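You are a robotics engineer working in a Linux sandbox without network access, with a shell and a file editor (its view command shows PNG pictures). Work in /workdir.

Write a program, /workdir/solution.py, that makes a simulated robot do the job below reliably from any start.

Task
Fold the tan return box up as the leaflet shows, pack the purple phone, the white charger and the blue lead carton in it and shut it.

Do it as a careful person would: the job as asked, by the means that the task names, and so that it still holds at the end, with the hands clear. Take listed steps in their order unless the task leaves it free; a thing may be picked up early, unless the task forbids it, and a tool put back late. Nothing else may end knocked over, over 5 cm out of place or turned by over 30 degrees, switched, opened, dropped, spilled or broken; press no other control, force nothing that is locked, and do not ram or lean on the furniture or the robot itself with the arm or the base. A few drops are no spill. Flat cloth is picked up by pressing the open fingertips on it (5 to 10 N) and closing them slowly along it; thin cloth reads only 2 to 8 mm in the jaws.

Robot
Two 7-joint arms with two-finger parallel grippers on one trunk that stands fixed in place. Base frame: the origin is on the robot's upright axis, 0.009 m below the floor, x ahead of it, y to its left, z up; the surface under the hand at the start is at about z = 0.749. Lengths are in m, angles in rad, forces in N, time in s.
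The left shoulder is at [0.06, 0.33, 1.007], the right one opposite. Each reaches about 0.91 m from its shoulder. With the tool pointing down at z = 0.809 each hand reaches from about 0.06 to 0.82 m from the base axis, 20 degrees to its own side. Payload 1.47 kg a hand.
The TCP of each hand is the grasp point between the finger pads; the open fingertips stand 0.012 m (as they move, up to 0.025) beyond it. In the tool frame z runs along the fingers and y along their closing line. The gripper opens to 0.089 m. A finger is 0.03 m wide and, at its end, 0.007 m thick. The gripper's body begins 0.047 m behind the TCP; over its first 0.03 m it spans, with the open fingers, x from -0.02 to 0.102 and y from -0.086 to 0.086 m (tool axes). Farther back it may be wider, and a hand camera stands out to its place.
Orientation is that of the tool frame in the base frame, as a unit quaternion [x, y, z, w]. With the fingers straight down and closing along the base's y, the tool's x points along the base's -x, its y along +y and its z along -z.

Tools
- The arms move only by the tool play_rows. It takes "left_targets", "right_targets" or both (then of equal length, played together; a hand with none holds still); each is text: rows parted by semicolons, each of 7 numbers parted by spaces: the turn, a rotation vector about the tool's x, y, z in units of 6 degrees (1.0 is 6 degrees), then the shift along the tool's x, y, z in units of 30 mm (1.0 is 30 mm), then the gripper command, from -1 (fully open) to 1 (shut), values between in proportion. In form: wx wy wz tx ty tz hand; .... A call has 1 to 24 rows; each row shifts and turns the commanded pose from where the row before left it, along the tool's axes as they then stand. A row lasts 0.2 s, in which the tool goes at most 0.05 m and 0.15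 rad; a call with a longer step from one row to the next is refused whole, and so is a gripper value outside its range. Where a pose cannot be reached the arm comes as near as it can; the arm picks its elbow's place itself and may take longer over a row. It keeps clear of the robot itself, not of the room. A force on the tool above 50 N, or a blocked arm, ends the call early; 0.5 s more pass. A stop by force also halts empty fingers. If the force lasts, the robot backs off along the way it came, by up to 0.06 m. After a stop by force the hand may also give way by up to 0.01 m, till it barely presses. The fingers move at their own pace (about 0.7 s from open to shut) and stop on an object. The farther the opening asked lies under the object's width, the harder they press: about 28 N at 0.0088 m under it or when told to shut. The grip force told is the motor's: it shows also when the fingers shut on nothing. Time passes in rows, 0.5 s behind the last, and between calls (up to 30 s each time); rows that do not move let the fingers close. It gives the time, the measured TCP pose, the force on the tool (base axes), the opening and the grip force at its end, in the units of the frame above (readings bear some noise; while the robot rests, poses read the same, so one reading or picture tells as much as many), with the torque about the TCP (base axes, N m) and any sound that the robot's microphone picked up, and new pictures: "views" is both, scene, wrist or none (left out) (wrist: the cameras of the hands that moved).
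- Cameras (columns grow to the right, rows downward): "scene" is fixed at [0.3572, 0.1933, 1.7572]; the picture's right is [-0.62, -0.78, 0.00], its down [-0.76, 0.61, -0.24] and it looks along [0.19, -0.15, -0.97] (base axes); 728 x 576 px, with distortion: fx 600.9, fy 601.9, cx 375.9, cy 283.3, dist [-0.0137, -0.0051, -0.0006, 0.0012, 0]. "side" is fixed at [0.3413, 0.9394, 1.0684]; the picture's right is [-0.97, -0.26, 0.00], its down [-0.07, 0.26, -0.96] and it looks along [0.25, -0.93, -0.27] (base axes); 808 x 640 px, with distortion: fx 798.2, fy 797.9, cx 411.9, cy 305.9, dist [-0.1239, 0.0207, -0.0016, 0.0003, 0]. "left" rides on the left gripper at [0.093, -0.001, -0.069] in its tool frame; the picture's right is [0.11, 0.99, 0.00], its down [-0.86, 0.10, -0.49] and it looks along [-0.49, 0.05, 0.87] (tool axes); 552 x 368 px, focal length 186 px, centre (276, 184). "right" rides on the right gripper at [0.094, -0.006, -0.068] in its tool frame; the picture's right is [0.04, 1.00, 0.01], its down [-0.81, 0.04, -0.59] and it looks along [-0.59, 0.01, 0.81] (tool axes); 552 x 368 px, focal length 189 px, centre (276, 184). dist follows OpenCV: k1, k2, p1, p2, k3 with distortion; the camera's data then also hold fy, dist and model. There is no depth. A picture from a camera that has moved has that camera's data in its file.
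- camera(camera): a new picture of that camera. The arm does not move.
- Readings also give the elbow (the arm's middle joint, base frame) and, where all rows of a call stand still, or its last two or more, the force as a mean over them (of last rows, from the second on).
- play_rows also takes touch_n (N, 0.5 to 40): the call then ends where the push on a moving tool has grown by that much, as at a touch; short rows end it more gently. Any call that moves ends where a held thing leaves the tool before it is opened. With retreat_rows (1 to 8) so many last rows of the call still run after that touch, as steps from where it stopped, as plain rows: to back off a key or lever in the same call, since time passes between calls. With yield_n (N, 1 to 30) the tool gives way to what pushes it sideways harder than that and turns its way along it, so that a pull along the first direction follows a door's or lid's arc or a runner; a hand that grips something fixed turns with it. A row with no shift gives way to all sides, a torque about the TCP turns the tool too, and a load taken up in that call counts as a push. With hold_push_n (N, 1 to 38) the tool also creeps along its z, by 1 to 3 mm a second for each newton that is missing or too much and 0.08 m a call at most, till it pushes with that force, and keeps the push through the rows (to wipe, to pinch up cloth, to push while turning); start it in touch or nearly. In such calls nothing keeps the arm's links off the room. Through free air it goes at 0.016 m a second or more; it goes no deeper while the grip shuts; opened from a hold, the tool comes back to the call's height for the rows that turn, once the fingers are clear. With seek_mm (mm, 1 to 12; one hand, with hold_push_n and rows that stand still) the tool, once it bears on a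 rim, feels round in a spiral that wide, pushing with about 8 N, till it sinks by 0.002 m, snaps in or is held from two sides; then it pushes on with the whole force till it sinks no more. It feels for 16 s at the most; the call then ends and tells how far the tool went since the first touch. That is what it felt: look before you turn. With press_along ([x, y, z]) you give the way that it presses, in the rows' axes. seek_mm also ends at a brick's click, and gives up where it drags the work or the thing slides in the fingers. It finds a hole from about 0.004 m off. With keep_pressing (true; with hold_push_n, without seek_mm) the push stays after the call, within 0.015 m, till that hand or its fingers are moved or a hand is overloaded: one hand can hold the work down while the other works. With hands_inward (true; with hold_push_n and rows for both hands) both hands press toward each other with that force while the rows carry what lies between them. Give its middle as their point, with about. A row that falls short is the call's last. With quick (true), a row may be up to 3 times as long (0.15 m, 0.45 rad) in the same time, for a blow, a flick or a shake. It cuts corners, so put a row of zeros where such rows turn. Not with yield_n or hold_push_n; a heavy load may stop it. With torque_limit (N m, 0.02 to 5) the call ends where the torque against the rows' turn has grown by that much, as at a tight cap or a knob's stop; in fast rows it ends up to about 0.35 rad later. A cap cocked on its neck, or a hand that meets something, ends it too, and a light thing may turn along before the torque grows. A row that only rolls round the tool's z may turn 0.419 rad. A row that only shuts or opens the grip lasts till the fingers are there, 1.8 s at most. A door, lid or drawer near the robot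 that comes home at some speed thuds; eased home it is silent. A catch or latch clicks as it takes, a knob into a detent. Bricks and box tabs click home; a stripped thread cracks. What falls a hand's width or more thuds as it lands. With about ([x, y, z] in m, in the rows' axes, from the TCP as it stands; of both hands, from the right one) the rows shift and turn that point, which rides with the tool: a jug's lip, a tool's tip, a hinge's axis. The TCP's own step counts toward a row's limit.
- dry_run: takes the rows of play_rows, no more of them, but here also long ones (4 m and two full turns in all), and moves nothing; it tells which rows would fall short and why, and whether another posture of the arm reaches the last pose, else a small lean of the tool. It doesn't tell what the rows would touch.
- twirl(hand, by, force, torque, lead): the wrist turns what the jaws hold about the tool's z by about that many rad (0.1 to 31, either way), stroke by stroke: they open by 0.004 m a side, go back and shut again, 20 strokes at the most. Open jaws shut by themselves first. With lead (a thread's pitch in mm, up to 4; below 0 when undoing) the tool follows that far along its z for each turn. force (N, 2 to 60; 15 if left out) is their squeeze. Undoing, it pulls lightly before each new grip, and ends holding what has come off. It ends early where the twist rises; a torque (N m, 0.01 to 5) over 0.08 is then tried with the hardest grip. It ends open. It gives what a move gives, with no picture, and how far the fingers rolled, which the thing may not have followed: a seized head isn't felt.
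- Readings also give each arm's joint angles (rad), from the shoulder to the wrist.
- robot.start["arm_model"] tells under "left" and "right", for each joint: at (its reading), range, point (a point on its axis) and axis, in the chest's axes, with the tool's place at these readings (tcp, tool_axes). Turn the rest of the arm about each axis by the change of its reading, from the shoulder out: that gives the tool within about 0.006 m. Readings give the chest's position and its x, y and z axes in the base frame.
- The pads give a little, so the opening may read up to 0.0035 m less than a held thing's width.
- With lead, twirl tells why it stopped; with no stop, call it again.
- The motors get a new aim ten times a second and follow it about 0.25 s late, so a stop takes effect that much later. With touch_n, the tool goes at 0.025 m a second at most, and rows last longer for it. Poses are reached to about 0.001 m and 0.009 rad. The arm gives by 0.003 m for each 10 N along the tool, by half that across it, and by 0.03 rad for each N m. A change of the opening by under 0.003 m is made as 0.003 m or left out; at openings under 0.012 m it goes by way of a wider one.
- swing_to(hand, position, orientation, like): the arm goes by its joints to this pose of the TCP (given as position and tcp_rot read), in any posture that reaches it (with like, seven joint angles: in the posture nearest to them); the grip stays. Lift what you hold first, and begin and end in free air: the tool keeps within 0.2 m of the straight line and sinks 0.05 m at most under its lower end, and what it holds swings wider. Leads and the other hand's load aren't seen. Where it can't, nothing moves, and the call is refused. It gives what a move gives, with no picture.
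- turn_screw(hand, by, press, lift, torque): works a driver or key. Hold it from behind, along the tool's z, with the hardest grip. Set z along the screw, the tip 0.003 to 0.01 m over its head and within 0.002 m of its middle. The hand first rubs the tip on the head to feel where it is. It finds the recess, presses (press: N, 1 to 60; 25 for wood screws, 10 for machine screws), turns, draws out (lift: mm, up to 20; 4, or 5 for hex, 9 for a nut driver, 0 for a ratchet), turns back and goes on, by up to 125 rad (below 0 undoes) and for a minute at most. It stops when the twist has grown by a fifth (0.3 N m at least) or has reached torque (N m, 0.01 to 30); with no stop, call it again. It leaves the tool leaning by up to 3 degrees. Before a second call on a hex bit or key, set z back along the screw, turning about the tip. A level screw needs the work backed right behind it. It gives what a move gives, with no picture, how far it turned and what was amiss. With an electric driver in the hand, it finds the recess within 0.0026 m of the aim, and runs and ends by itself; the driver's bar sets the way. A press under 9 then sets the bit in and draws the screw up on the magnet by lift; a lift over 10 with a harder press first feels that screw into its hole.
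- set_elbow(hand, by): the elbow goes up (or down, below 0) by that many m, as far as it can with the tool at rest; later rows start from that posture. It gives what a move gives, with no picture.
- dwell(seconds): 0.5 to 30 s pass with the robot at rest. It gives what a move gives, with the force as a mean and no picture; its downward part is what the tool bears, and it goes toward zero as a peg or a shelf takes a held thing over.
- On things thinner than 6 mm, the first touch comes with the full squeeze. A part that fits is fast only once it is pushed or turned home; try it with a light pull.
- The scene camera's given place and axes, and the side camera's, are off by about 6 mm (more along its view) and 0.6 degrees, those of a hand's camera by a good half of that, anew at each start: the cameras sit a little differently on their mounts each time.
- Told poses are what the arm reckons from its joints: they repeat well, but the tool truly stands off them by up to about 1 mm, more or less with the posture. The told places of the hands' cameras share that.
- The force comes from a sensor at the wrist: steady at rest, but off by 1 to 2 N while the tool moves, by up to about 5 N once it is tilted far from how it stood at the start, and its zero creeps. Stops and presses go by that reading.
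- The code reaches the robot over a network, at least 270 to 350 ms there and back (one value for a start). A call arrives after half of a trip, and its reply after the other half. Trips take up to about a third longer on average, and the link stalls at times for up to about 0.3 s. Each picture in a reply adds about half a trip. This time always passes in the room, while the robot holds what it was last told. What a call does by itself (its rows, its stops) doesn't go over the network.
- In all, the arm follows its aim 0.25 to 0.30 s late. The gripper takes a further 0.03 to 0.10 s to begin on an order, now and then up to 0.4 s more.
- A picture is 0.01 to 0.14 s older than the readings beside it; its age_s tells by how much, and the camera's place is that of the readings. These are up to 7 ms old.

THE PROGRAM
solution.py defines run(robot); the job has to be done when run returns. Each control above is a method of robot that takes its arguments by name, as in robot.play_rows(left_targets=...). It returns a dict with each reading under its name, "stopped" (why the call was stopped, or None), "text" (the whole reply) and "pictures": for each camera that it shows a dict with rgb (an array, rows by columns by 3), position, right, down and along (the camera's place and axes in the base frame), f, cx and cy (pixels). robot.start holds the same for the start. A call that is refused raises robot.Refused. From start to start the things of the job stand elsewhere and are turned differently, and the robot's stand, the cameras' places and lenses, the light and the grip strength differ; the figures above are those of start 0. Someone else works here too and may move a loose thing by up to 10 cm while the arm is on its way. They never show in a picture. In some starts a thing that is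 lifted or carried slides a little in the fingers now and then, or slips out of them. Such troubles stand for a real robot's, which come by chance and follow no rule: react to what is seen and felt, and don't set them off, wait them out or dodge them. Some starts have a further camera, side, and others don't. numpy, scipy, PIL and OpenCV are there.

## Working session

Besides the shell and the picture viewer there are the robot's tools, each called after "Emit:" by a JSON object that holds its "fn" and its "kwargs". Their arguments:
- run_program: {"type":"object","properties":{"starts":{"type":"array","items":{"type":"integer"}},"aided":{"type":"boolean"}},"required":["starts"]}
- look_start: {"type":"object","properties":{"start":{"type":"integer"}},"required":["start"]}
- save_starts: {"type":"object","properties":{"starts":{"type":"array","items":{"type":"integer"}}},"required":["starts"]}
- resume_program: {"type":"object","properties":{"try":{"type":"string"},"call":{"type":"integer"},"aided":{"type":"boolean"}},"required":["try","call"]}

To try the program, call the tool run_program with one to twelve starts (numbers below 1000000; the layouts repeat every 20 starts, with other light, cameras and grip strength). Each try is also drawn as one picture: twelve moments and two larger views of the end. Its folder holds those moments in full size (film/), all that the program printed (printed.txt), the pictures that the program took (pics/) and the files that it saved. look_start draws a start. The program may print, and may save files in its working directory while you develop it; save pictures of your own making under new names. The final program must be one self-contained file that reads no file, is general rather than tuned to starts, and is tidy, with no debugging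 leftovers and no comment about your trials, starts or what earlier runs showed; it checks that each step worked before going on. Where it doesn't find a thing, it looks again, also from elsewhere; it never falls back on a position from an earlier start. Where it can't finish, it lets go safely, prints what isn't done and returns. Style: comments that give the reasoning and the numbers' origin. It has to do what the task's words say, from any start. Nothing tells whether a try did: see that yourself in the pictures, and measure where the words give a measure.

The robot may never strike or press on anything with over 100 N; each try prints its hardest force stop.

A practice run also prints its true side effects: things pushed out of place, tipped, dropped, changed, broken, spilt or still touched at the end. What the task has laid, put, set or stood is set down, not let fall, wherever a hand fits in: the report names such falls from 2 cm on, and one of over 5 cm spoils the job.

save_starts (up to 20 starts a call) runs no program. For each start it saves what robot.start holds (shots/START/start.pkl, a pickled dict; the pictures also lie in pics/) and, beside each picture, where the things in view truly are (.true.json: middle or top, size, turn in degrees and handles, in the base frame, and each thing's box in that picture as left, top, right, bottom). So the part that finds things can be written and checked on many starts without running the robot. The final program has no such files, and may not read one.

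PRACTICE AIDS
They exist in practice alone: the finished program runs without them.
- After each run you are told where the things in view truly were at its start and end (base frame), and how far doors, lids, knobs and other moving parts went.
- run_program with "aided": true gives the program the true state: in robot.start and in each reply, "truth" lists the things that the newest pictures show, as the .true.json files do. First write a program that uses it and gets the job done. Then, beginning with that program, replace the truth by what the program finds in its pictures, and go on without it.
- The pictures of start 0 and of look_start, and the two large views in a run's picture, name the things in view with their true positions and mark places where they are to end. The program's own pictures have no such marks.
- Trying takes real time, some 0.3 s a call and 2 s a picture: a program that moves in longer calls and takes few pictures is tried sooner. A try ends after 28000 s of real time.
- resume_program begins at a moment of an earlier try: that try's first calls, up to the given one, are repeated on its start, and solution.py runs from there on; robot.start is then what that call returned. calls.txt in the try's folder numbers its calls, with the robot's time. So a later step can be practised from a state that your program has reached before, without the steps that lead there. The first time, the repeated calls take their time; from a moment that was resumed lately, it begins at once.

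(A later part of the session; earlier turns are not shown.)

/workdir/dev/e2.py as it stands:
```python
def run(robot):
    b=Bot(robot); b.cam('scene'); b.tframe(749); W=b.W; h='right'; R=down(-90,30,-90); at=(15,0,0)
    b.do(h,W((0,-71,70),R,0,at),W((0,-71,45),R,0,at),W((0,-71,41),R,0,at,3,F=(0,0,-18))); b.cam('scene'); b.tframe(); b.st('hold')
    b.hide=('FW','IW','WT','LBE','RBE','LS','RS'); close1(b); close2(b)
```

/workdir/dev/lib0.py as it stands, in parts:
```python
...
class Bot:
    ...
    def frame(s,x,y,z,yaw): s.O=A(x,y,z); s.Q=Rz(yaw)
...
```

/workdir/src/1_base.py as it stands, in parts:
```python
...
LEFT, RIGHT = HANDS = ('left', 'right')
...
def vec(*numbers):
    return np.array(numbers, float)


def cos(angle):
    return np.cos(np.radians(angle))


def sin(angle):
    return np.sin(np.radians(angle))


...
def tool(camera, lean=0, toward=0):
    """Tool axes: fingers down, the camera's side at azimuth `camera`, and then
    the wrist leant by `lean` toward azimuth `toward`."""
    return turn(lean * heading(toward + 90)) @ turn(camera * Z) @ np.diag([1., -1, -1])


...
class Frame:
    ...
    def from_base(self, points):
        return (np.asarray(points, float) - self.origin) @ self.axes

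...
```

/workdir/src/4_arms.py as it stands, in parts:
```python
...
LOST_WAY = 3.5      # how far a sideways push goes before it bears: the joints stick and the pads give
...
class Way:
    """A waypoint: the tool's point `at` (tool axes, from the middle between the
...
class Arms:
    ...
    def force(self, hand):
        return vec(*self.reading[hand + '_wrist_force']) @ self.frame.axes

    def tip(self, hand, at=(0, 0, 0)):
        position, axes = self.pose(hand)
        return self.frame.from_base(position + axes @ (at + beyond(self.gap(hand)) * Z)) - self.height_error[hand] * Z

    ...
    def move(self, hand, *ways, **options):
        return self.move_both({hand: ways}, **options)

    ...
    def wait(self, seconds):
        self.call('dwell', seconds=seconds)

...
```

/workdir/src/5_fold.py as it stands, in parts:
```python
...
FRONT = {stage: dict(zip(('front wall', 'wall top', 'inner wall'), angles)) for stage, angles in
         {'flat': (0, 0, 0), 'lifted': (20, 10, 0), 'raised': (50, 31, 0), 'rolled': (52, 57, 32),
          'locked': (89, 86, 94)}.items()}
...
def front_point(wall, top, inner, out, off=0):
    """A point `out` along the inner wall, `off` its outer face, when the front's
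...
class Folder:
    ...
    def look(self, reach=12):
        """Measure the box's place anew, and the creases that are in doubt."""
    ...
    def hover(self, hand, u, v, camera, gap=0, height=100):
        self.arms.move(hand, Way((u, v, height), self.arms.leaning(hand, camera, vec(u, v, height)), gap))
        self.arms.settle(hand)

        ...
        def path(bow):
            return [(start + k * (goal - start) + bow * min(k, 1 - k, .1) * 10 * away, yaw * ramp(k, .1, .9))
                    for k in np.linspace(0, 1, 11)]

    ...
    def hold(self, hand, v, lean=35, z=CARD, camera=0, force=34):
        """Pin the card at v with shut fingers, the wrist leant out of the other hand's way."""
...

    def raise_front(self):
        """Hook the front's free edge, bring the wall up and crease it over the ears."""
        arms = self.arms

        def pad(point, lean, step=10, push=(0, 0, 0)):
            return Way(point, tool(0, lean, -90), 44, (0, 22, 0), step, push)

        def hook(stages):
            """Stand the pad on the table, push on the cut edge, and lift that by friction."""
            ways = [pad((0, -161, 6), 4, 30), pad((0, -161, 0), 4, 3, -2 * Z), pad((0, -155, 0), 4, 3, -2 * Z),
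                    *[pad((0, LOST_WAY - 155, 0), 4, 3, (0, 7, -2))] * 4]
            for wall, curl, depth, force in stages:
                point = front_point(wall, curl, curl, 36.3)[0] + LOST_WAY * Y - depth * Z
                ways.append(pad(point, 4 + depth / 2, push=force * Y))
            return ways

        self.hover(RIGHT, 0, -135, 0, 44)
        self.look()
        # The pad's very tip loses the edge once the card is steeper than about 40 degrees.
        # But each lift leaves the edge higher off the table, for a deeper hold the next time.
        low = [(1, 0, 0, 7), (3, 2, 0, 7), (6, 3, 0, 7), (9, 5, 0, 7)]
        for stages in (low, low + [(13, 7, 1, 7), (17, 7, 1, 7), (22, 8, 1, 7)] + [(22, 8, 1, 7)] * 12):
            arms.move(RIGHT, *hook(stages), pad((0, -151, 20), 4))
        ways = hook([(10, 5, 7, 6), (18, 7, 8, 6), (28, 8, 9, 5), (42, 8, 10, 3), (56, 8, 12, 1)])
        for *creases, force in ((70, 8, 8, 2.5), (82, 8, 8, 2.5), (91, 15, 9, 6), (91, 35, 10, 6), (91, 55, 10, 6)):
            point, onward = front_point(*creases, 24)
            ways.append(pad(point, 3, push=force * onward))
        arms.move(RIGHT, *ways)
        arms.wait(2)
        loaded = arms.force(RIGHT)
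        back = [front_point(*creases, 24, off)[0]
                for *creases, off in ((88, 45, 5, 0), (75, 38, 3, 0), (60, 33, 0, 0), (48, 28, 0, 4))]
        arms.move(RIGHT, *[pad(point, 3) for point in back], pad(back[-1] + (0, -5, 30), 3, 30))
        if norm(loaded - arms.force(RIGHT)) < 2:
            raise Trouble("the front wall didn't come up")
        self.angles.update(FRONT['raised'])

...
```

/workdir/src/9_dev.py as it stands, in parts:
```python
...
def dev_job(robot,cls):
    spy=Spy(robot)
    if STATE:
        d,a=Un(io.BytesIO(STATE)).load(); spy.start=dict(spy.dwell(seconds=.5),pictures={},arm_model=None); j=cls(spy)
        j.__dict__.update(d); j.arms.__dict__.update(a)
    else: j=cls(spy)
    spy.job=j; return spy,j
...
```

```bash
cd /workdir && cat src/6_pack.py src/9_dev.py src/e1.py src/e2.py; cat mk; cat t
```

```text
# ---------------------------------------------------------------- packing and shutting

CARRY_HEIGHT = 48   # of a carried thing's underside: just over the 41 mm walls, so that a slip is a short fall


class Packer(Folder):
    """Packs the folded box, shuts it, and sees the whole job through."""

    def __init__(self, robot):
        super().__init__(robot)
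        self.packed = {}
        self.carried = None

    def grounds(self):
        floor = rectangle(188, 146)
        return [self.board, self.arms.frame.to_base(np.r_[floor, floor + 40 * Z])]

    def find(self, name):
        """Look for a thing over the board, on the way to the box and in the box.
        Gives the thing and the others that are seen with it."""
        frame = self.arms.frame
        self.board[:, 2] = frame.origin[2] + BOARD_HEIGHT
        for part in (0, .5, 1) if name in self.packed else (1, .5, 0):
            spot, views = frame.from_base(self.board.mean(0)) * (part, part, 0), []
            for camera in (80, -20, 30):
                self.hover(RIGHT, *spot[:2], camera, OPEN, 140)
                views.append(self.view(RIGHT))
                if len(views) > 1:
                    things = {key: find_thing(views, key, self.grounds(), frame.moved(*spot)) for key in SIZES}
                    if things[name]:
                        return things.pop(name), [other for other in things.values() if other]
        raise Trouble(f"the {name} wasn't found")

    def lies_inside(self, thing):
        corners = self.arms.frame.from_base(thing.outline())
        return (abs(corners[:, :2]) < (98, 76)).all() and corners[0, 2] + thing.height < 40

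    def plan_grasp(self, thing, others):
        """The waypoint with the open fingers astride the thing, and its width between them."""
        arms, options = self.arms, []
        for quarter, width in ((0, thing.width), (90, thing.length)):
            for play in (20, 14, 8):
                zone = HALF_FINGER, -(width + play) / 2 - PAD, (width + play) / 2 + PAD
                room = min([4] + [clearance(thing.frame.moved(yaw=quarter), [zone], o.outline()) for o in others])
                if width + play < 85:
                    options.append((room + play / 20 - quarter / 90, quarter, width, play))
        _, quarter, width, play = max(options)
        level = tool(10 + wrap(thing.frame.yaw + quarter - arms.frame.yaw - 10, 180))
        on_board = cv2.pointPolygonTest(self.board[:, :2].astype(np.float32), tuple(thing.frame.origin[:2]), True) > -50
        point = arms.frame.from_base(thing.frame.origin) * (1, 1, 0) + BOARD_HEIGHT * on_board * Z
        # Far off, the wrist has to lean.  A lean about the closing line keeps the pads flat, so it comes first.
        for roll, pitch in sorted(itertools.product(range(-16, 17, 2), range(-20, 21, 4)),
                                  key=lambda lean: 2.5 * abs(lean[0]) + abs(lean[1])):
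            gap = width + (min(play, 12) if roll else play)
            lowest = (gap / 2 + PAD) * sin(abs(roll)) + HALF_FINGER * sin(abs(pitch))
            rise = max(5, lowest + 2, thing.height - 20)
            way = Way(point + rise * Z, level @ turn(roll * X) @ turn(pitch * Y), width, squeeze=width - gap)
            if arms.slack(RIGHT, [way]) > 8:
                return way, width, rise
        raise Trouble(f'the {thing.name} is out of reach')

    def holds(self, width):
        return abs(self.arms.gap(RIGHT) - width) < max(4, .15 * width) and self.arms.grip_force(RIGHT) > 3

    def pick(self, thing, others):
        arms = self.arms
        way, width, rise = self.plan_grasp(thing, others)
        back = -way.axes[:, 2] * (thing.height - rise)

        def astride(shift, step=30):
            return Way(way.point + shift, way.axes, width, step=step, squeeze=width - way.opening)

        arms.move(RIGHT, Way(way.point + back - 55 * way.axes[:, 2], way.axes, OPEN))
        arms.settle(RIGHT)
        now = fit_thing([self.view(RIGHT)], self.grounds(), [thing], free_size=False)
        if not now or norm(now.outline() - thing.outline()).max() > 7:
            raise Trouble(f"the {thing.name} isn't where it was")
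        arms.move(RIGHT, *[astride(back - 12 * way.axes[:, 2])] * 3)
        if arms.move(RIGHT, astride(0 * Z, 5), touch_n=5) and arms.tip(RIGHT)[2] > way.point[2] + 6:
            raise Trouble(f'a finger met something beside the {thing.name}')
        # The carton is soft and gets about 8 N; the others get the full grip.
        arms.set_grip(RIGHT, width - 4 if thing.name == 'carton' else max(width - 11, 0))
        for _ in range(2):
            if arms.grip_force(RIGHT) < 5:
                arms.set_grip(RIGHT, arms.opening[RIGHT] - 3.1)
        if not self.holds(width):
            raise Trouble(f'the fingers missed the {thing.name}')
        # The hand's axes as they will stand when the thing lies along the box.
        axes = turn((arms.frame.yaw - thing.frame.yaw) * Z) @ way.axes
        axes = max(axes, turn(180 * Z) @ axes, key=lambda a: a[:, 0] @ (1, -1, 0))
        self.carried = thing, axes, arms.gap(RIGHT), rise
        lift = CARRY_HEIGHT + rise - way.point[2]
        arms.move(RIGHT, arms.here(RIGHT, way.axes[:, 2] * lift / way.axes[2, 2], step=15), carrying=True)

    def spot_for(self, thing):
        """The phone lies along the front wall, the charger and the carton side by side along the back wall."""
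        if thing.name == 'phone':
            return vec(0, -56 if thing.up == 1 else -46 + thing.width / 2, 0)
        row = -1 if self.packed['phone'][1] > 0 else 1
        u = 46 if thing.name == 'charger' else -np.sign(self.packed['charger'][0]) * (78 - thing.length / 2)
        return vec(u, row * ((52 if thing.name == 'charger' or row < 0 else 63) - thing.width / 2), 0)

    def set_down(self, spot):
        """Lower the carried thing till it bears, and give the height of its underside."""
        arms, (thing, axes, gap, rise) = self.arms, self.carried

        def way(z, step):
            return Way(spot + (z + rise) * Z, axes, gap, step=step, squeeze=gap - arms.opening[RIGHT])

        arms.move(RIGHT, way(CARRY_HEIGHT, 30), carrying=True)
        self.look()
        if not self.holds(gap):
            raise Trouble(f'the {thing.name} slipped out')
        arms.move(RIGHT, way(CARRY_HEIGHT, 5), way(8, 5), way(-3, 2), touch_n=3.5, carrying=True)
        return arms.tip(RIGHT)[2] - rise

    def lay_over(self, thing, spot):
        """Lay the phone, which stands on its long edge, flat: the front finger tips it,
        and its upper edge rides down on the pad of the other."""
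        foot = spot + (0, thing.width / 2, CARD)

        def pad(angle, depth, gap):
            return Way(foot + thing.height * vec(0, cos(angle), sin(angle)) - depth * Z,
                       tool(0, min(90 - angle, 6), 90), gap, (0, -gap / 2, 0), 5)

        self.arms.move(RIGHT, *[pad(*stage) for stage in ((90, 19, 16), (80, 17, 18), (68, 14, 20), (55, 12, 22),
                                                          (42, 10, 24), (30, 8, 26), (20, 7, 28), (12, 6, 30))],
                       Way(foot + (0, thing.height + 8, 6), tool(0, 6, 90), 30, (0, -15, 0), 3))
        return Thing(thing.name, 2, self.arms.frame.moved(*foot + thing.height / 2 * Y), thing.scale)

    def pack(self, name):
        arms = self.arms
        self.let_go()
        arms.move(LEFT, Way((0, 330, 200), tool(0), OPEN))
        if not self.carried:
            thing, others = self.find(name)
            if self.lies_inside(thing):
                self.packed[name] = arms.frame.from_base(thing.frame.origin)
                return
            self.pick(thing, others)
        thing, _, gap, _ = self.carried
        spot = self.spot_for(thing)
        if self.set_down(spot) > 20 and self.set_down(spot := spot * .8) > 20:
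            raise Trouble(f"the {name} doesn't go down into the box")
        self.carried, self.packed[name] = None, spot
        arms.set_grip(RIGHT, gap + 7)
        if name == 'phone' and thing.up == 1:
            thing = self.lay_over(thing, spot)
        else:
            thing = Thing(name, thing.up, arms.frame.moved(*spot + CARD * Z), thing.scale)
        arms.move(RIGHT, arms.here(RIGHT, 45 * Z, step=15), Way((0, spot[1] / 2, 110), tool(0), OPEN))
        thing = fit_thing([self.view(RIGHT)], self.grounds(), [thing], free_size=False)
        if not thing or not self.lies_inside(thing):
            raise Trouble(f"the {name} isn't seen in the box")
        self.packed[name] = arms.frame.from_base(thing.frame.origin)

    def shut(self):
        """The left hand brings the lid over and backs the box; the right hand tucks the flap in."""
        arms, gap = self.arms, 80

        def push_lid(wall, slope, out, lean, up_finger=0, off=(0, 0, 0), step=15):
            return Way(lid_point(wall, slope, out) + off, tool(0, lean, 90), gap, (0, gap / 2 + PAD, -up_finger), step)

        def straddle(slope, back=0, force=0, gap=gap, step=5):
            """One fingertip on the lid, the other halfway up behind the back wall."""
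            behind = vec(0, 75.5 + back, 20)
            point = min((lid_point(90, slope, out) for out in np.arange(40, 100, .2)),
                        key=lambda p: abs(norm(p - behind) - gap))
            return Way(point, tool(0, np.degrees(np.arcsin((point[2] - 20) / gap)), 90), gap, (0, gap / 2, 0), step,
                       -force * Z)

        def poke(v, z, force=0, lean=3, step=5):
            return Way((0, v, z), tool(-90, lean, -90), 0, (-HALF_FINGER, 0, 0), step, force * Y)

        self.hold(RIGHT, -71, lean=30, z=41, camera=-90, force=18)
        arms.move(LEFT, Way((0, 330, 190), tool(0), gap), push_lid(25, 25, 138, 20, 7, (0, 20, 110), 40),
                  push_lid(25, 25, 138, 35, 7, (0, 20, 0), 30), push_lid(25, 25, 138, 35, 7))
        arms.move(LEFT, push_lid(40, 40, 138, 35, 7), push_lid(55, 55, 138, 35, 7), push_lid(70, 74, 125, 35),
                  push_lid(88, 98, 115, 35))
        arms.move(LEFT, push_lid(90, 115, 100, 30), push_lid(90, 130, 88, 25), push_lid(90, 142, 81, 22))
        self.holding = None
        arms.move(RIGHT, *[arms.here(RIGHT, up * Z, step=6, relaxed=True) for up in (0, 10)],
                  poke(-110, 58, lean=30, step=30))
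        arms.move(LEFT, push_lid(90, 152, 76, 28), straddle(162, back=3))
        # The free box creeps forward under the lid's push; set it back against the finger behind it.
        arms.move(RIGHT, poke(-95, 30, lean=25, step=20), poke(-72.5, 30, 3, 25))
        arms.frame = arms.frame.moved(v=3)
        arms.move(RIGHT, poke(-100, 32, lean=25, step=20), poke(-100, 60, step=20), poke(-85, 60), poke(-76.4, 50.6, 4))
        arms.move(RIGHT, poke(-67.5, 45.8, 4), poke(-62, 44.4, 4))
        for slope, v in ((168, -62.5), (172, -64), (175, -65)):
            arms.move_both({LEFT: [straddle(slope, force=8, step=2)], RIGHT: [poke(v, 43, 3)]})
        arms.move(RIGHT, poke(-75, 44), poke(-100, 50, step=15), poke(-100, 70, step=20), poke(-45, 70, step=30))
        arms.move(RIGHT, poke(-45, 50), poke(-45, 41, step=2), poke(-45, 39, step=2))
        arms.move(LEFT, straddle(170, back=8, gap=88))
        arms.move(LEFT, arms.here(LEFT, (0, 20, 80)), self.aside(LEFT))
        arms.wait(5)
        arms.move(RIGHT, poke(-45, 60), poke(-130, 120, step=30))
        arms.wait(5)
        self.angles.update({'back wall': 88, 'lid': 92, 'flap': 90})
        self.look()
        if self.angles['back wall'] + self.angles['lid'] < 176:
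            raise Trouble("the lid doesn't stay shut")

    # ------------------------------------------------------------ the whole job

    def withdraw(self):
        """Let go of the card and lift both hands clear; a carried thing stays in the hand."""
        arms, self.holding = self.arms, None
        if self.carried and not self.holds(self.carried[2]):
            self.carried = None
        hands = [LEFT] if self.carried else HANDS
        arms.move_both({hand: [arms.here(hand, opening=arms.gap(hand) + 10 * (1 < arms.gap(hand) < 75),
                                         step=6, relaxed=True)] * 3 for hand in hands})
        arms.move_both({hand: [arms.here(hand, max(130 - arms.tip(hand)[2], 0) * (Z - .15 * X), step=20)]
                        for hand in hands})
        if self.place:
            arms.move_both({hand: [self.aside(hand)] for hand in hands})

    def recover(self):
        """Get the hands clear, find the box again, and bring it back if it has left its place."""
        arms = self.arms
        self.withdraw()
        if self.place:
            try:
                self.look()
            except Trouble:
                arms.frame = search_box([self.view(c) for c in (*HANDS, 'scene')], arms.frame, self.angles, 150)
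                self.look(reach=20)
            if norm(arms.frame.to_base(rectangle(188, 400)) - self.place.to_base(rectangle(188, 400))).max() > 40:
                if not self.packed and not self.carried:
                    self.slide()

    def attempt(self, words, step):
        for attempt in range(5):
            try:
                if attempt:
                    self.recover()
                step()
                return True
            except Trouble as trouble:
                print(f'Trying to {words}: {trouble}.')
        return False

    def work(self):
        steps = {'find the box': self.survey, 'slide the box within reach': self.slide,
                 'measure the table and the cameras': self.calibrate,
                 **{f'fold the {side} side up': partial(self.fold_side, side) for side in SIDES},
                 **{f'fold the {end} ears in': partial(self.fold_ears, end) for end in ('back', 'front')},
                 'right the sides': self.right_sides, 'fold and lock the front': self.fold_front,
                 'bring the box nearer': self.bring_nearer,
                 **{f"fold the lid's {side} wing": partial(self.fold_wing, side) for side in SIDES},
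                 "fold the lid's flap": self.fold_flap, 'raise the back wall': self.raise_back,
                 **{f'pack the {name}': partial(self.pack, name) for name in SIZES}, 'shut the box': self.shut}
        for index, (words, step) in enumerate(steps.items()):
            if not self.attempt(words, step):
                self.withdraw()
                print('Not done:', '; '.join(list(steps)[index:]) + '.')
                return
        print('The box is folded, packed and shut.')


def run(robot):
    Packer(robot).work()
# ======================================================== dev
import pickle, sys, time, io
np.set_printoptions(precision=1,suppress=True,linewidth=200)
class Spy:
    def __init__(s,robot):
        s.r=robot; s.Refused=robot.Refused; s.T={}; s.k=0; s.n=BASE; s.pics=[]; s.f=open('trace.txt','w'); s.start=dict(robot.start); s.take(robot.start); s.job=None
    def take(s,o):
        s.k+=1
        for t in o.get('truth',[]) or []: s.T[t['name'].replace('tan return box ','').replace('tan return ','').replace('lid wing','wing').replace('lid flap','flap')]=dict(t,k=s.k)
    def where(s):
        f=sys._getframe(); o=[]
        while f:
            if f.f_code.co_name not in('where','call','play','move','move_both','run','w','line','<lambda>','set_grip','view','<listcomp>','attempt','logged','work') and f.f_code.co_filename==Spy.where.__code__.co_filename: o.append(f.f_code.co_name)
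            f=f.f_back
        return '<'.join(o[:3])
    def __getattr__(s,name):
        def w(**kw):
            o=getattr(s.r,name)(**kw); s.n+=1; s.take(o); j=s.job
            if j is None: return o
            if name=='camera':
                c=kw['camera']; p=dict(o['pictures'][c]); p['rgb']=cv2.imencode('.png',p['rgb'])[1]; a=j.arms
                pickle.dump(dict(n=s.n,cam=c,pic=p,T=dict(s.T),k=s.k,where=s.where(),frame=(*a.frame.origin,a.frame.yaw),angles=dict(j.angles),doubts=j.doubts,mounts=j.mounts,cast=j.casts[c],poses={h:(*a.pose(h),a.gap(h)) for h in HANDS},board=j.board),open('views.pkl','ab'))
            else: j.arms.reading=o; s.line(name,o,kw)
            return o
        return w
    def line(s,name,o,kw):
        a=s.job.arms; ab=lambda n:''.join(w[0] for w in n.split()).upper() if n!='lid' else 'LID'; f=lambda v:','.join('%.1f'%x for x in v)
        extra=[l for l in o['text'].split('\n') if not re.match(r'(time_s|left_|right_|chest|(left|right) joints allow|stops so far)',l)]
        b=s.T.get('box')
        print(f'[{s.n}] {o["time_s"]:.0f}s {s.where()}',*[f'{h[0].upper() if h+"_targets" in kw else h[0]}:{f(a.tip(h))} F{f(a.force(h))} g{a.gap(h):.1f}/{a.grip_force(h):.0f}' for h in HANDS],'|',
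          ' '.join(f'{ab(n)}={t["now"]:.0f}' for n,t in sorted(s.T.items()) if 'now' in t and t['k']==s.k and abs(t['now']-s.__dict__.setdefault('last',{}).get(n,0))>1.5),'| box '+f(a.frame.from_base(vec(*b['centre'])*1000)[:2])+' %.0f'%(b['yaw']-a.frame.yaw) if b and b['k']==s.k else '',*[e[:150] for e in extra],file=s.f,flush=True)
        for n,t in s.T.items():
            if 'now' in t and t['k']==s.k and abs(t['now']-s.last.get(n,0))>1.5: s.last[n]=t['now']
        pickle.dump((s.n,{k:v for k,v in o.items() if k not in('pictures','text')}),open('log.pkl','ab'))
def true_frame(T,z,k=None):
    b=T['box']; P=[(0,0)]; Q=[b['centre'][:2]]
    for n,q in (('back wall',(0,74.1)),('front wall',(0,-74.1)),('left side',(-94,0)),('right side',(94,0)),('lid',(0,112.1)),('flap',(0,249.9))):
        if n in T and T[n]['k']>=b['k']-1 and abs(T[n]['pivot'][2]-b['centre'][2])<.002: P.append(q); Q.append(T[n]['pivot'][:2])
    P=np.array(P)@[1,1j]; Q=np.array(Q)@[1000,1000j]; y=b['yaw']
    if len(P)>1: y+=np.clip(wrap(np.degrees(np.angle(((Q-Q.mean())*np.conj(P-P.mean())).sum()))-y),-.5,.5)
    c=Q.mean()-P.mean()*np.exp(1j*np.radians(y)); return Frame(c.real,c.imag,z,y)
class Pk(pickle.Pickler):
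    def persistent_id(s,o): return o.__name__ if o is Frame or o is Thing or o is Way else None
class Un(pickle.Unpickler):
    def persistent_load(s,n): return globals()[n]
def pack_state(j):
    b=io.BytesIO(); Pk(b).dump(({k:v for k,v in j.__dict__.items() if k not in('robot','arms')},{k:v for k,v in j.arms.__dict__.items() if k not in('robot','reading')})); return b.getvalue()
def dev_job(robot,cls):
    spy=Spy(robot)
    if STATE:
        d,a=Un(io.BytesIO(STATE)).load(); spy.start=dict(spy.dwell(seconds=.5),pictures={},arm_model=None); j=cls(spy)
        j.__dict__.update(d); j.arms.__dict__.update(a)
    else: j=cls(spy)
    spy.job=j; return spy,j
def mark(spy,j,name):
    pickle.dump((name,spy.n,pack_state(j)),open('states.pkl','ab')); print('=====',name,file=spy.f)
AB=lambda n:''.join(w[0] for w in n.split()).upper() if n!='lid' else 'LID'
class Watched(Packer):
    def look(s,*a,**k):
        try: super().look(*a,**k)
        finally:
            T=s.robot.T; f=s.arms.frame; t=true_frame(T,f.origin[2]) if 'box' in T else f
            print('   look',*(['err',t.from_base(f.origin)[:2],'%.2f'%(f.yaw-t.yaw)] if 'box' in T else [f.origin,'%.1f'%f.yaw]),*['%s=%.0f(%s)'%(AB(n),s.angles.get(n,0),T.get(n,{}).get('now','')) for c in s.doubts for n in c[0]],file=s.robot.f,flush=True)
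    def find(s,name):
        t,o=super().find(name); T=[x for n,x in s.robot.T.items() if name in n]
        print('   found',name,t.frame.origin,'%.0f'%t.frame.yaw,vec(t.length,t.width,t.height),*[(x['centre'],x['yaw'],x['size'],x['foot_top_z']) for x in T],file=s.robot.f,flush=True); return t,o
    def attempt(s,words,step):
        global FROM
        if FROM and FROM not in words: return True
        FROM=None; mark(s.robot,s,words)
        if UPTO and UPTO in words: raise SystemExit
        def logged():
            try: step()
            except Trouble as t:
                print('!!!!! TROUBLE',t,file=s.robot.f,flush=True); print('  at call',s.robot.n); raise
        return super().attempt(words,logged)
UPTO=None
def run(robot):
    spy,j=dev_job(robot,Watched)
    try: j.work()
    except SystemExit: pass
    print('time',j.arms.reading['time_s'],'calls',spy.n)
_att=Packer.attempt
def att(self,words,step):
    for k in range(2):
        try:
            if k: self.recover()
            step(); return True
        except Trouble as t: print(f'Trying to {words}: {t}.')
    return False
Packer.attempt=att
def run(robot):
    spy,j=dev_job(robot,Watched); a=j.arms; j.doubts=[]
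    def pad(point,lean,step=10,push=(0,0,0),g=44): return Way(point,tool(0,lean,-90),g,(0,g/2,0),step,push)
    j.hover(RIGHT,0,-135,0,44); j.look()
    def show(*t):
        A=[spy.T[n]['now'] for n in FRONT['flat']]; p=a.tip(RIGHT,vec(0,22,0)); print(*t,p[1:],a.force(RIGHT),A,(front_point(*A,36.3)[0]-p)[1:]); return A[0]>1.5
    for F,leans in ((7,(4,4,4,4,4)),(7,(10,20,30,36,40)),(10,(8,14,20,20,20)),(7,(0,-5,-8,-8,-8))):
        print('--',F,leans)
        a.move(RIGHT,pad((0,-170,50),4,20),pad((0,-161,6),4,30),pad((0,-161,0),4,3,-2*Z))
        a.move(RIGHT, pad((0, -155.2, 0), 4, 3, -2 * Z), *[pad((0, 3.5-155.2, 0), 4, 3, (0, 7, -2))] * 4,*[pad(front_point(w,c,c,36.3)[0]+3.5*Y,4,push=F*Y) for w,c in ((1,0),(3,2))])
        for (w,c),l in zip(((6,3),(9,5),(13,7),(17,7),(22,8)),leans):
            a.move(RIGHT,pad(front_point(w,c,c,36.3)[0]+3.5*Y,l,push=F*Y))
            if not show(w): break
            if w in(13,22):
                a.wait(1.5)
                if not show('  wait'): break
#!/usr/bin/env python3
"mk [driver|final] [run stage]"
import sys,glob,pickle
a=sys.argv; src=''.join(open(f).read() for f in sorted(glob.glob('/workdir/src/[1-8]_*.py')))
if a[1]!='final':
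    st,base,frm=None,0,None
    if len(a)>2:
        d=glob.glob(f'/workdir/runs/{int(a[2]):03d}_*/')[0]; f=open(d+'states.pkl','rb'); frm=a[3]
        while st is None:
            name,n,s=pickle.load(f)
            if frm in name: st,base=s,n
        print('resume',d.split('/')[-2],'call',base)
    src+=f'\nSTATE={st!r}\nBASE={base}\nFROM={frm!r}\n'+open('/workdir/src/9_dev.py').read()+open(f'/workdir/src/{a[1]}.py').read()
open('/workdir/solution.py','w').write(src); compile(src,'solution.py','exec')
#!/usr/bin/env python3
"t run from to : trace lines (compact), only moving hand unless -a"
import sys,glob,re
a=sys.argv; d=sorted(glob.glob('/workdir/runs/*/'))[-1] if a[1]=='-' else glob.glob(f'/workdir/runs/{int(a[1]):03d}_*/')[0]; n=0; on=False
for l in open(d+'trace.txt'):
    m=re.match(r'\[(\d+)\]',l); n=int(m[1]) if m else n
    if a[2].isdigit(): on=int(a[2])<=n<=int(a[3])
    elif l.startswith('====='): on=bool(re.search(a[2],l))
    if on:
        l=re.sub(r'<\S+','',l.rstrip()); l=re.sub(r' \d+s ',' ',l,count=1)
        if '-a' not in a and 'wait' not in l: l=re.sub(r' [lr]:\S+ \S+ \S+','',l)
        print(l[:210])
```

```bash
cd /workdir; ls; ls tries 2>/dev/null | tail -5
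```

```text
dev
mk
p
pics
runs
shots
solution.py
src
start0
t
v
```

```bash
cd /workdir
cat > src/e2.py <<'E'
def run(robot):
    spy,j=dev_job(robot,Watched); a=j.arms; j.doubts=[]
    def pad(point,lean,step=10,push=(0,0,0),g=44): return Way(point,tool(0,lean,-90),g,(0,g/2,0),step,push)
    j.hover(RIGHT,0,-135,0,44); j.look(); F0=a.force(RIGHT)
    def show(*t):
        A=[spy.T[n]['now'] for n in FRONT['flat']]; p=a.tip(RIGHT,vec(0,22,0)); F=a.force(RIGHT)-F0; b=a.frame.from_base(vec(*spy.T['box']['centre'])*1000)
        print(*t,p[1:],F[1:],'al %.0f'%(sum(A)-np.degrees(np.arctan2(F[2],-F[1]))),A,(front_point(*A,36.3)[0]-p)[1:],'box %.1f'%b[1]); return sum(A)>5
    for F,T in ((12,3.5),(16,3),(9,3)):
        print('--',F,T)
        a.move(RIGHT,pad((0,-170,50),4,20),pad((0,-161,6),4,30),pad((0,-161,0),4,3,-2*Z))
        a.move(RIGHT, pad((0, -155.2, 0), 4, 3, -2 * Z), *[pad((0, 3.5-155.2, 0), 4, 3, (0, 8, -2))] * 4,*[pad(front_point(w,c,c,36.3)[0]+3.5*Y,4,push=9*Y) for w,c in ((1,0),(3,2))])
        for A in ((5,5,5),(3,11,9),(0,19,11),(0,28,11),(0,38,11),(0,50,11)):
            p,on=front_point(*A,36.3-3.5); al=vec(0,-cos(sum(A)),sin(sum(A)))
            a.move(RIGHT,pad(p,4,push=T*on-F*al))
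            if not show(A): break
        else:
            a.wait(2); 
            if show('wait'):
                a.move(RIGHT,pad(front_point(0,40,8,36.3)[0],4),pad(front_point(0,25,3,42)[0],4),pad((0,-170,30),4)); show('off'); break
E
./mk e2 53 lock
```

```text
resume 053_start4 call 117
```

Emit:
{"fn": "resume_program", "kwargs": {"try": "053_start4", "call": 117, "aided": true}}

```text
start 4: the program ran to its end; ended at 270 s after 14 calls; force stops 0; side effects: return box is still touched; picture: runs/062_start4/film.png
truly, at the start (base frame, m): tan return box middle [0.631, 0.17, 0.735], turned 11.0 degrees; purple phone middle [0.646, -0.148, 0.766], turned 151.0 degrees; tan return box inside top [0.631, 0.172, 0.736], turned 11.0 degrees; white charger middle [0.725, -0.114, 0.751], turned 61.0 degrees; blue lead carton middle [0.799, -0.127, 0.748], turned 89.0 degrees; red job board middle [0.719, -0.139, 0.745], turned 109.0 degrees; tan return box left side middle [0.52, 0.149, 0.735], turned to 0.0 degrees (shut 90.0, open 0.0); tan return box left back ear middle [0.503, 0.24, 0.735], turned to 0.0 degrees (shut 90.0, open 0.0); tan return box left front ear middle [0.537, 0.056, 0.735], turned to 0.0 degrees (shut 90.0, open 0.0); tan return box inner wall middle [0.656, 0.035, 0.735], turned to 0.0 degrees (shut 90.0, open 0.0); tan return box wall top middle [0.652, 0.056, 0.735], turned to 0.0 degrees (shut 90.0, open 0.0); tan return box left lid wing middle [0.495, 0.331, 0.735], turned to 0.0 degrees (shut 90.0, open 0.0); tan return box front wall middle [0.648, 0.078, 0.735], turned to -0.0 degrees (shut 90.0, open 0.0); tan return box back wall middle [0.614, 0.262, 0.735], turned to -0.0 degrees (shut 90.0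, open 0.0)
truly, at the end (base frame, m): tan return box middle [0.588, 0.159, 0.735], turned 10.0 degrees; purple phone middle [0.646, -0.148, 0.766], turned 151.0 degrees; tan return box inside top [0.587, 0.16, 0.736], turned 10.0 degrees; white charger middle [0.725, -0.114, 0.751], turned 61.0 degrees; blue lead carton middle [0.799, -0.127, 0.748], turned 89.0 degrees; tan return box back wall middle [0.572, 0.251, 0.735], turned to 0.0 degrees (shut 90.0, open 0.0); tan return box inner wall middle [0.611, 0.024, 0.741], turned to 0.1 degrees (shut 90.0, open 0.0); tan return box wall top middle [0.607, 0.045, 0.736], turned to 13.1 degrees (shut 90.0, open 0.0); tan return box left back ear middle [0.504, 0.217, 0.754], turned to 88.3 degrees (shut 90.0, open 0.0); tan return box right back ear middle [0.649, 0.241, 0.755], turned to 90.7 degrees (shut 90.0, open 0.0); tan return box front wall middle [0.603, 0.067, 0.735], turned to 0.6 degrees (shut 90.0, open 0.0); tan return box left side middle [0.495, 0.143, 0.754], turned to 88.3 degrees (shut 90.0, open 0.0); tan return box left front ear middle [0.53, 0.076, 0.754], turned to 88.1 degrees (shut 90.0, open 0.0); tan return box right side middle [0.682, 0.175, 0.754], turned to 84.8 degrees (shut 90.0, open 0.0); tan return box right front ear middle [0.671, 0.101, 0.756], turned to 88.6 degrees (shut 90.0, open 0.0); tan return box lid middle [0.557, 0.337, 0.735], turned to -0.0 degrees (shut 90.0, open 0.0)
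truly, parts that move: tan return box left side turns from 90 (shut) to 0 (open) degrees: 0 at the start, 0 to 88.3 on the way, 88.3 at the end; tan return box left back ear turns from 90 (shut) to 0 (open) degrees: 0 at the start, 0 to 88.3 on the way, 88.3 at the end; tan return box left front ear turns from 90 (shut) to 0 (open) degrees: 0 at the start, 0 to 88.1 on the way, 88.1 at the end; tan return box inner wall turns from 90 (shut) to 0 (open) degrees: 0 at the start, 0 to 14.8 on the way, 0.1 at the end; tan return box wall top turns from 90 (shut) to 0 (open) degrees: 0 at the start, 0 to 31.9 on the way, 13.1 at the end; tan return box left lid wing turns from 90 (shut) to 0 (open) degrees: 0 at the start, 0 to 0 on the way, 0 at the end; tan return box front wall turns from 90 (shut) to 0 (open) degrees: -0 at the start, -0 to 6.4 on the way, 0.6 at the end; tan return box back wall turns from 90 (shut) to 0 (open) degrees: -0 at the start, -0 to -0 on the way, 0 at the end
-- 12 3.5
(5, 5, 5) [-150.8   12. ] [-11.8   0.6] al 10 [4.0, 4.8, 4.3] [-3.6 -0.1] box 0.6
(3, 11, 9) [-150.1   14.7] [-11.7   1. ] al 11 [4.9, 5.7, 5.2] [-3.9 -0.2] box 0.6
(0, 19, 11) [-149.7   15.9] [-12.1   1.5] al 10 [5.3, 6.3, 5.7] [-4.  -0.1] box 1.6
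(0, 28, 11) [-147.8   20.2] [-12.4   2. ] al 14 [5.7, 9.3, 8.6] [-4.5 -0.1] box 1.6
(0, 38, 11) [-145.5   24.4] [-13.9   2.6] al 19 [6.4, 11.9, 11.2] [-5.1 -0. ] box 1.6
(0, 50, 11) [-140.2   29.6] [-13.3   4.8] al 23 [2.7, 25.0, 14.8] [-5.6  0.2] box 1.6
wait [-137.9   30.2] [-12.2   5.6] al 22 [-0.0, 31.9, 14.8] [-5.9  0.2] box 2.6
off [-171.5   29. ] [-0.6 -0.2] al 32 [0.6, 13.1, 0.1] [ 17.2 -18.3] box 2.6
```

```bash
cd /workdir && cat dev/ed.py
python3 - <<'E'
import sys; sys.path.insert(0,'dev')
from ed import *
s=open('src/5_fold.py').read()
a=s.index("    def raise_front(self):"); b=s.index("        for *creases, force in ((70, 8, 8, 2.5)")
s=s[:a]+'''    def raise_front(self):
        """Hook the front's free edge, bring the wall up and crease it over the ears."""
        arms = self.arms

        def pad(point, step=10, push=(0, 0, 0)):
            return Way(point, tool(0, 4, -90), 44, (0, 22, 0), step, push)

        self.hover(RIGHT, 0, -135, 0, 44)
        self.look()
        hook = [pad((0, -161, 6), 30), pad((0, -161, 0), 3, -2 * Z), pad((0, -155, 0), 3, -2 * Z),
                *[pad((0, LOST_WAY - 155, 0), 3, (0, 8, -2))] * 4]
        # On the flat card only the pad's tip bears on the cut edge.  It holds by friction
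        # as long as it pushes along the card, within some 30 degrees.  This bends
        # the wall's top, whose set then keeps the edge 10 off the table for a deep hold.
        ways = []
        for creases in ((1, 0, 0), (3, 2, 2), (5, 5, 5), (3, 11, 9), (0, 28, 11), (0, 38, 11), (0, 44, 11), (0, 50, 11)):
            point, onward = front_point(*creases, 36.3 - LOST_WAY)
            ways.append(pad(point, push=3.5 * onward + 12 * np.cross(onward, X)))
        arms.move(RIGHT, *hook, *ways, *ways[-1:] * 12, pad(front_point(0, 40, 8, 36.3)[0]),
                  pad(front_point(0, 25, 3, 42)[0]), pad((0, -161, 15)))
        ways = hook + [pad(front_point(wall, 19, 6, 36.3)[0] + LOST_WAY * Y - 10 * Z, push=force * Y)
                       for wall, force in ((4, 7), (11, 6), (19, 6), (29, 5), (42, 3), (56, 1))]
'''+s[b:]
s=s.replace("((70, 8, 8, 2.5), (82, 8, 8, 2.5), (91, 15, 9, 6), (91, 35, 10, 6), (91, 55, 10, 6))","((70, 19, 6, 2.5), (82, 19, 6, 2.5), (91, 22, 9, 6), (91, 38, 10, 6), (91, 55, 10, 6))")
s=s.replace("ways.append(pad(point, 3, push=force * onward))","ways.append(pad(point, push=force * onward))")
s=s.replace("*[pad(point, 3) for point in back], pad(back[-1] + (0, -5, 30), 3, 30))","*map(pad, back), pad(back[-1] + (0, -5, 30), 30))")
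s=s.replace("'lifted': (20, 10, 0)","'prised': (0, 13, 0), 'lifted': (20, 13, 0)")
open('src/5_fold.py','w').write(s)
E
./mk e1 53 lock
```

```text
def P(k):
    import glob; return glob.glob(f'/workdir/src/{k}*.py')[0]
def sub(k,a,b):
    p=P(k); s=open(p).read(); assert s.count(a)==1,(p,a,s.count(a)); open(p,'w').write(s.replace(a,b))
def between(k,a,b,new):
    p=P(k); s=open(p).read(); i=s.index(a); j=s.index(b,i) if b else len(s); open(p,'w').write(s[:i]+new+s[j:])
resume 053_start4 call 117
```

Emit:
{"fn": "resume_program", "kwargs": {"try": "053_start4", "call": 117, "aided": true}}

```text
start 4: the program ran to its end; ended at 586 s after 167 calls; force stops 0; side effects: pc charger is still touched; picture: runs/063_start4/film.png
truly, at the start (base frame, m): tan return box middle [0.631, 0.17, 0.735], turned 11.0 degrees; purple phone middle [0.646, -0.148, 0.766], turned 151.0 degrees; tan return box inside top [0.631, 0.172, 0.736], turned 11.0 degrees; white charger middle [0.725, -0.114, 0.751], turned 61.0 degrees; blue lead carton middle [0.799, -0.127, 0.748], turned 89.0 degrees; red job board middle [0.719, -0.139, 0.745], turned 109.0 degrees; tan return box left side middle [0.52, 0.149, 0.735], turned to 0.0 degrees (shut 90.0, open 0.0); tan return box left back ear middle [0.503, 0.24, 0.735], turned to 0.0 degrees (shut 90.0, open 0.0); tan return box left front ear middle [0.537, 0.056, 0.735], turned to 0.0 degrees (shut 90.0, open 0.0); tan return box inner wall middle [0.656, 0.035, 0.735], turned to 0.0 degrees (shut 90.0, open 0.0); tan return box wall top middle [0.652, 0.056, 0.735], turned to 0.0 degrees (shut 90.0, open 0.0); tan return box left lid wing middle [0.495, 0.331, 0.735], turned to 0.0 degrees (shut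 90.0, open 0.0); tan return box front wall middle [0.648, 0.078, 0.735], turned to -0.0 degrees (shut 90.0, open 0.0); tan return box back wall middle [0.614, 0.262, 0.735], turned to -0.0 degrees (shut 90.0, open 0.0)
truly, at the end (base frame, m): tan return box middle [0.602, 0.071, 0.735], turned 9.0 degrees; purple phone middle [0.609, 0.035, 0.74], turned 99.0 degrees; tan return box inside top [0.602, 0.072, 0.736], turned 9.0 degrees; white charger middle [0.641, 0.099, 0.793], turned 11.0 degrees; blue lead carton middle [0.799, -0.127, 0.748], turned 89.0 degrees; tan return box right side middle [0.695, 0.085, 0.754], turned to 88.8 degrees (shut 90.0, open 0.0); tan return box right back ear middle [0.663, 0.152, 0.754], turned to 90.5 degrees (shut 90.0, open 0.0); tan return box lid flap middle [0.57, 0.274, 0.866], turned to 51.1 degrees (shut 90.0, open 0.0); tan return box back wall middle [0.588, 0.158, 0.747], turned to 41.2 degrees (shut 90.0, open 0.0); tan return box wall top middle [0.613, 0.0, 0.773], turned to 88.3 degrees (shut 90.0, open 0.0); tan return box right front ear middle [0.683, 0.012, 0.754], turned to 89.5 degrees (shut 90.0, open 0.0); tan return box inner wall middle [0.612, 0.004, 0.754], turned to 90.6 degrees (shut 90.0, open 0.0); tan return box front wall middle [0.613, -0.003, 0.754], turned to 89.2 degrees (shut 90.0, open 0.0); tan return box right lid wing middle [0.666, 0.23, 0.818], turned to 98.1 degrees (shut 90.0, open 0.0); tan return box left back ear middle [0.519, 0.13, 0.754], turned to 88.3 degrees (shut 90.0, open 0.0); tan return box lid middle [0.578, 0.223, 0.805], turned to 0.2 degrees (shut 90.0, open 0.0)
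truly, parts that move: tan return box left side turns from 90 (shut) to 0 (open) degrees: 0 at the start, 0 to 90.7 on the way, 88.8 at the end; tan return box left back ear turns from 90 (shut) to 0 (open) degrees: 0 at the start, 0 to 89.5 on the way, 88.3 at the end; tan return box left front ear turns from 90 (shut) to 0 (open) degrees: 0 at the start, 0 to 95.6 on the way, 89.5 at the end; tan return box inner wall turns from 90 (shut) to 0 (open) degrees: 0 at the start, 0 to 109.1 on the way, 90.6 at the end; tan return box wall top turns from 90 (shut) to 0 (open) degrees: 0 at the start, 0 to 98.4 on the way, 88.3 at the end; tan return box left lid wing turns from 90 (shut) to 0 (open) degrees: 0 at the start, 0 to 166.9 on the way, 94.2 at the end; tan return box front wall turns from 90 (shut) to 0 (open) degrees: -0 at the start, -0 to 91 on the way, 89.2 at the end; tan return box back wall turns from 90 (shut) to 0 (open) degrees: -0 at the start, -0.1 to 90 on the way, 41.2 at the end
  at call 264
Trying to pack the charger: the charger isn't where it was.
  at call 281
Trying to pack the charger: right hand out of reach, approached as far as the arm can: row 10 (row 10: the arm is stretched; short by 0.009 m and 0.017 rad).
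Not done: pack the charger; pack the carton; shut the box.
time 585.4 calls 284
```

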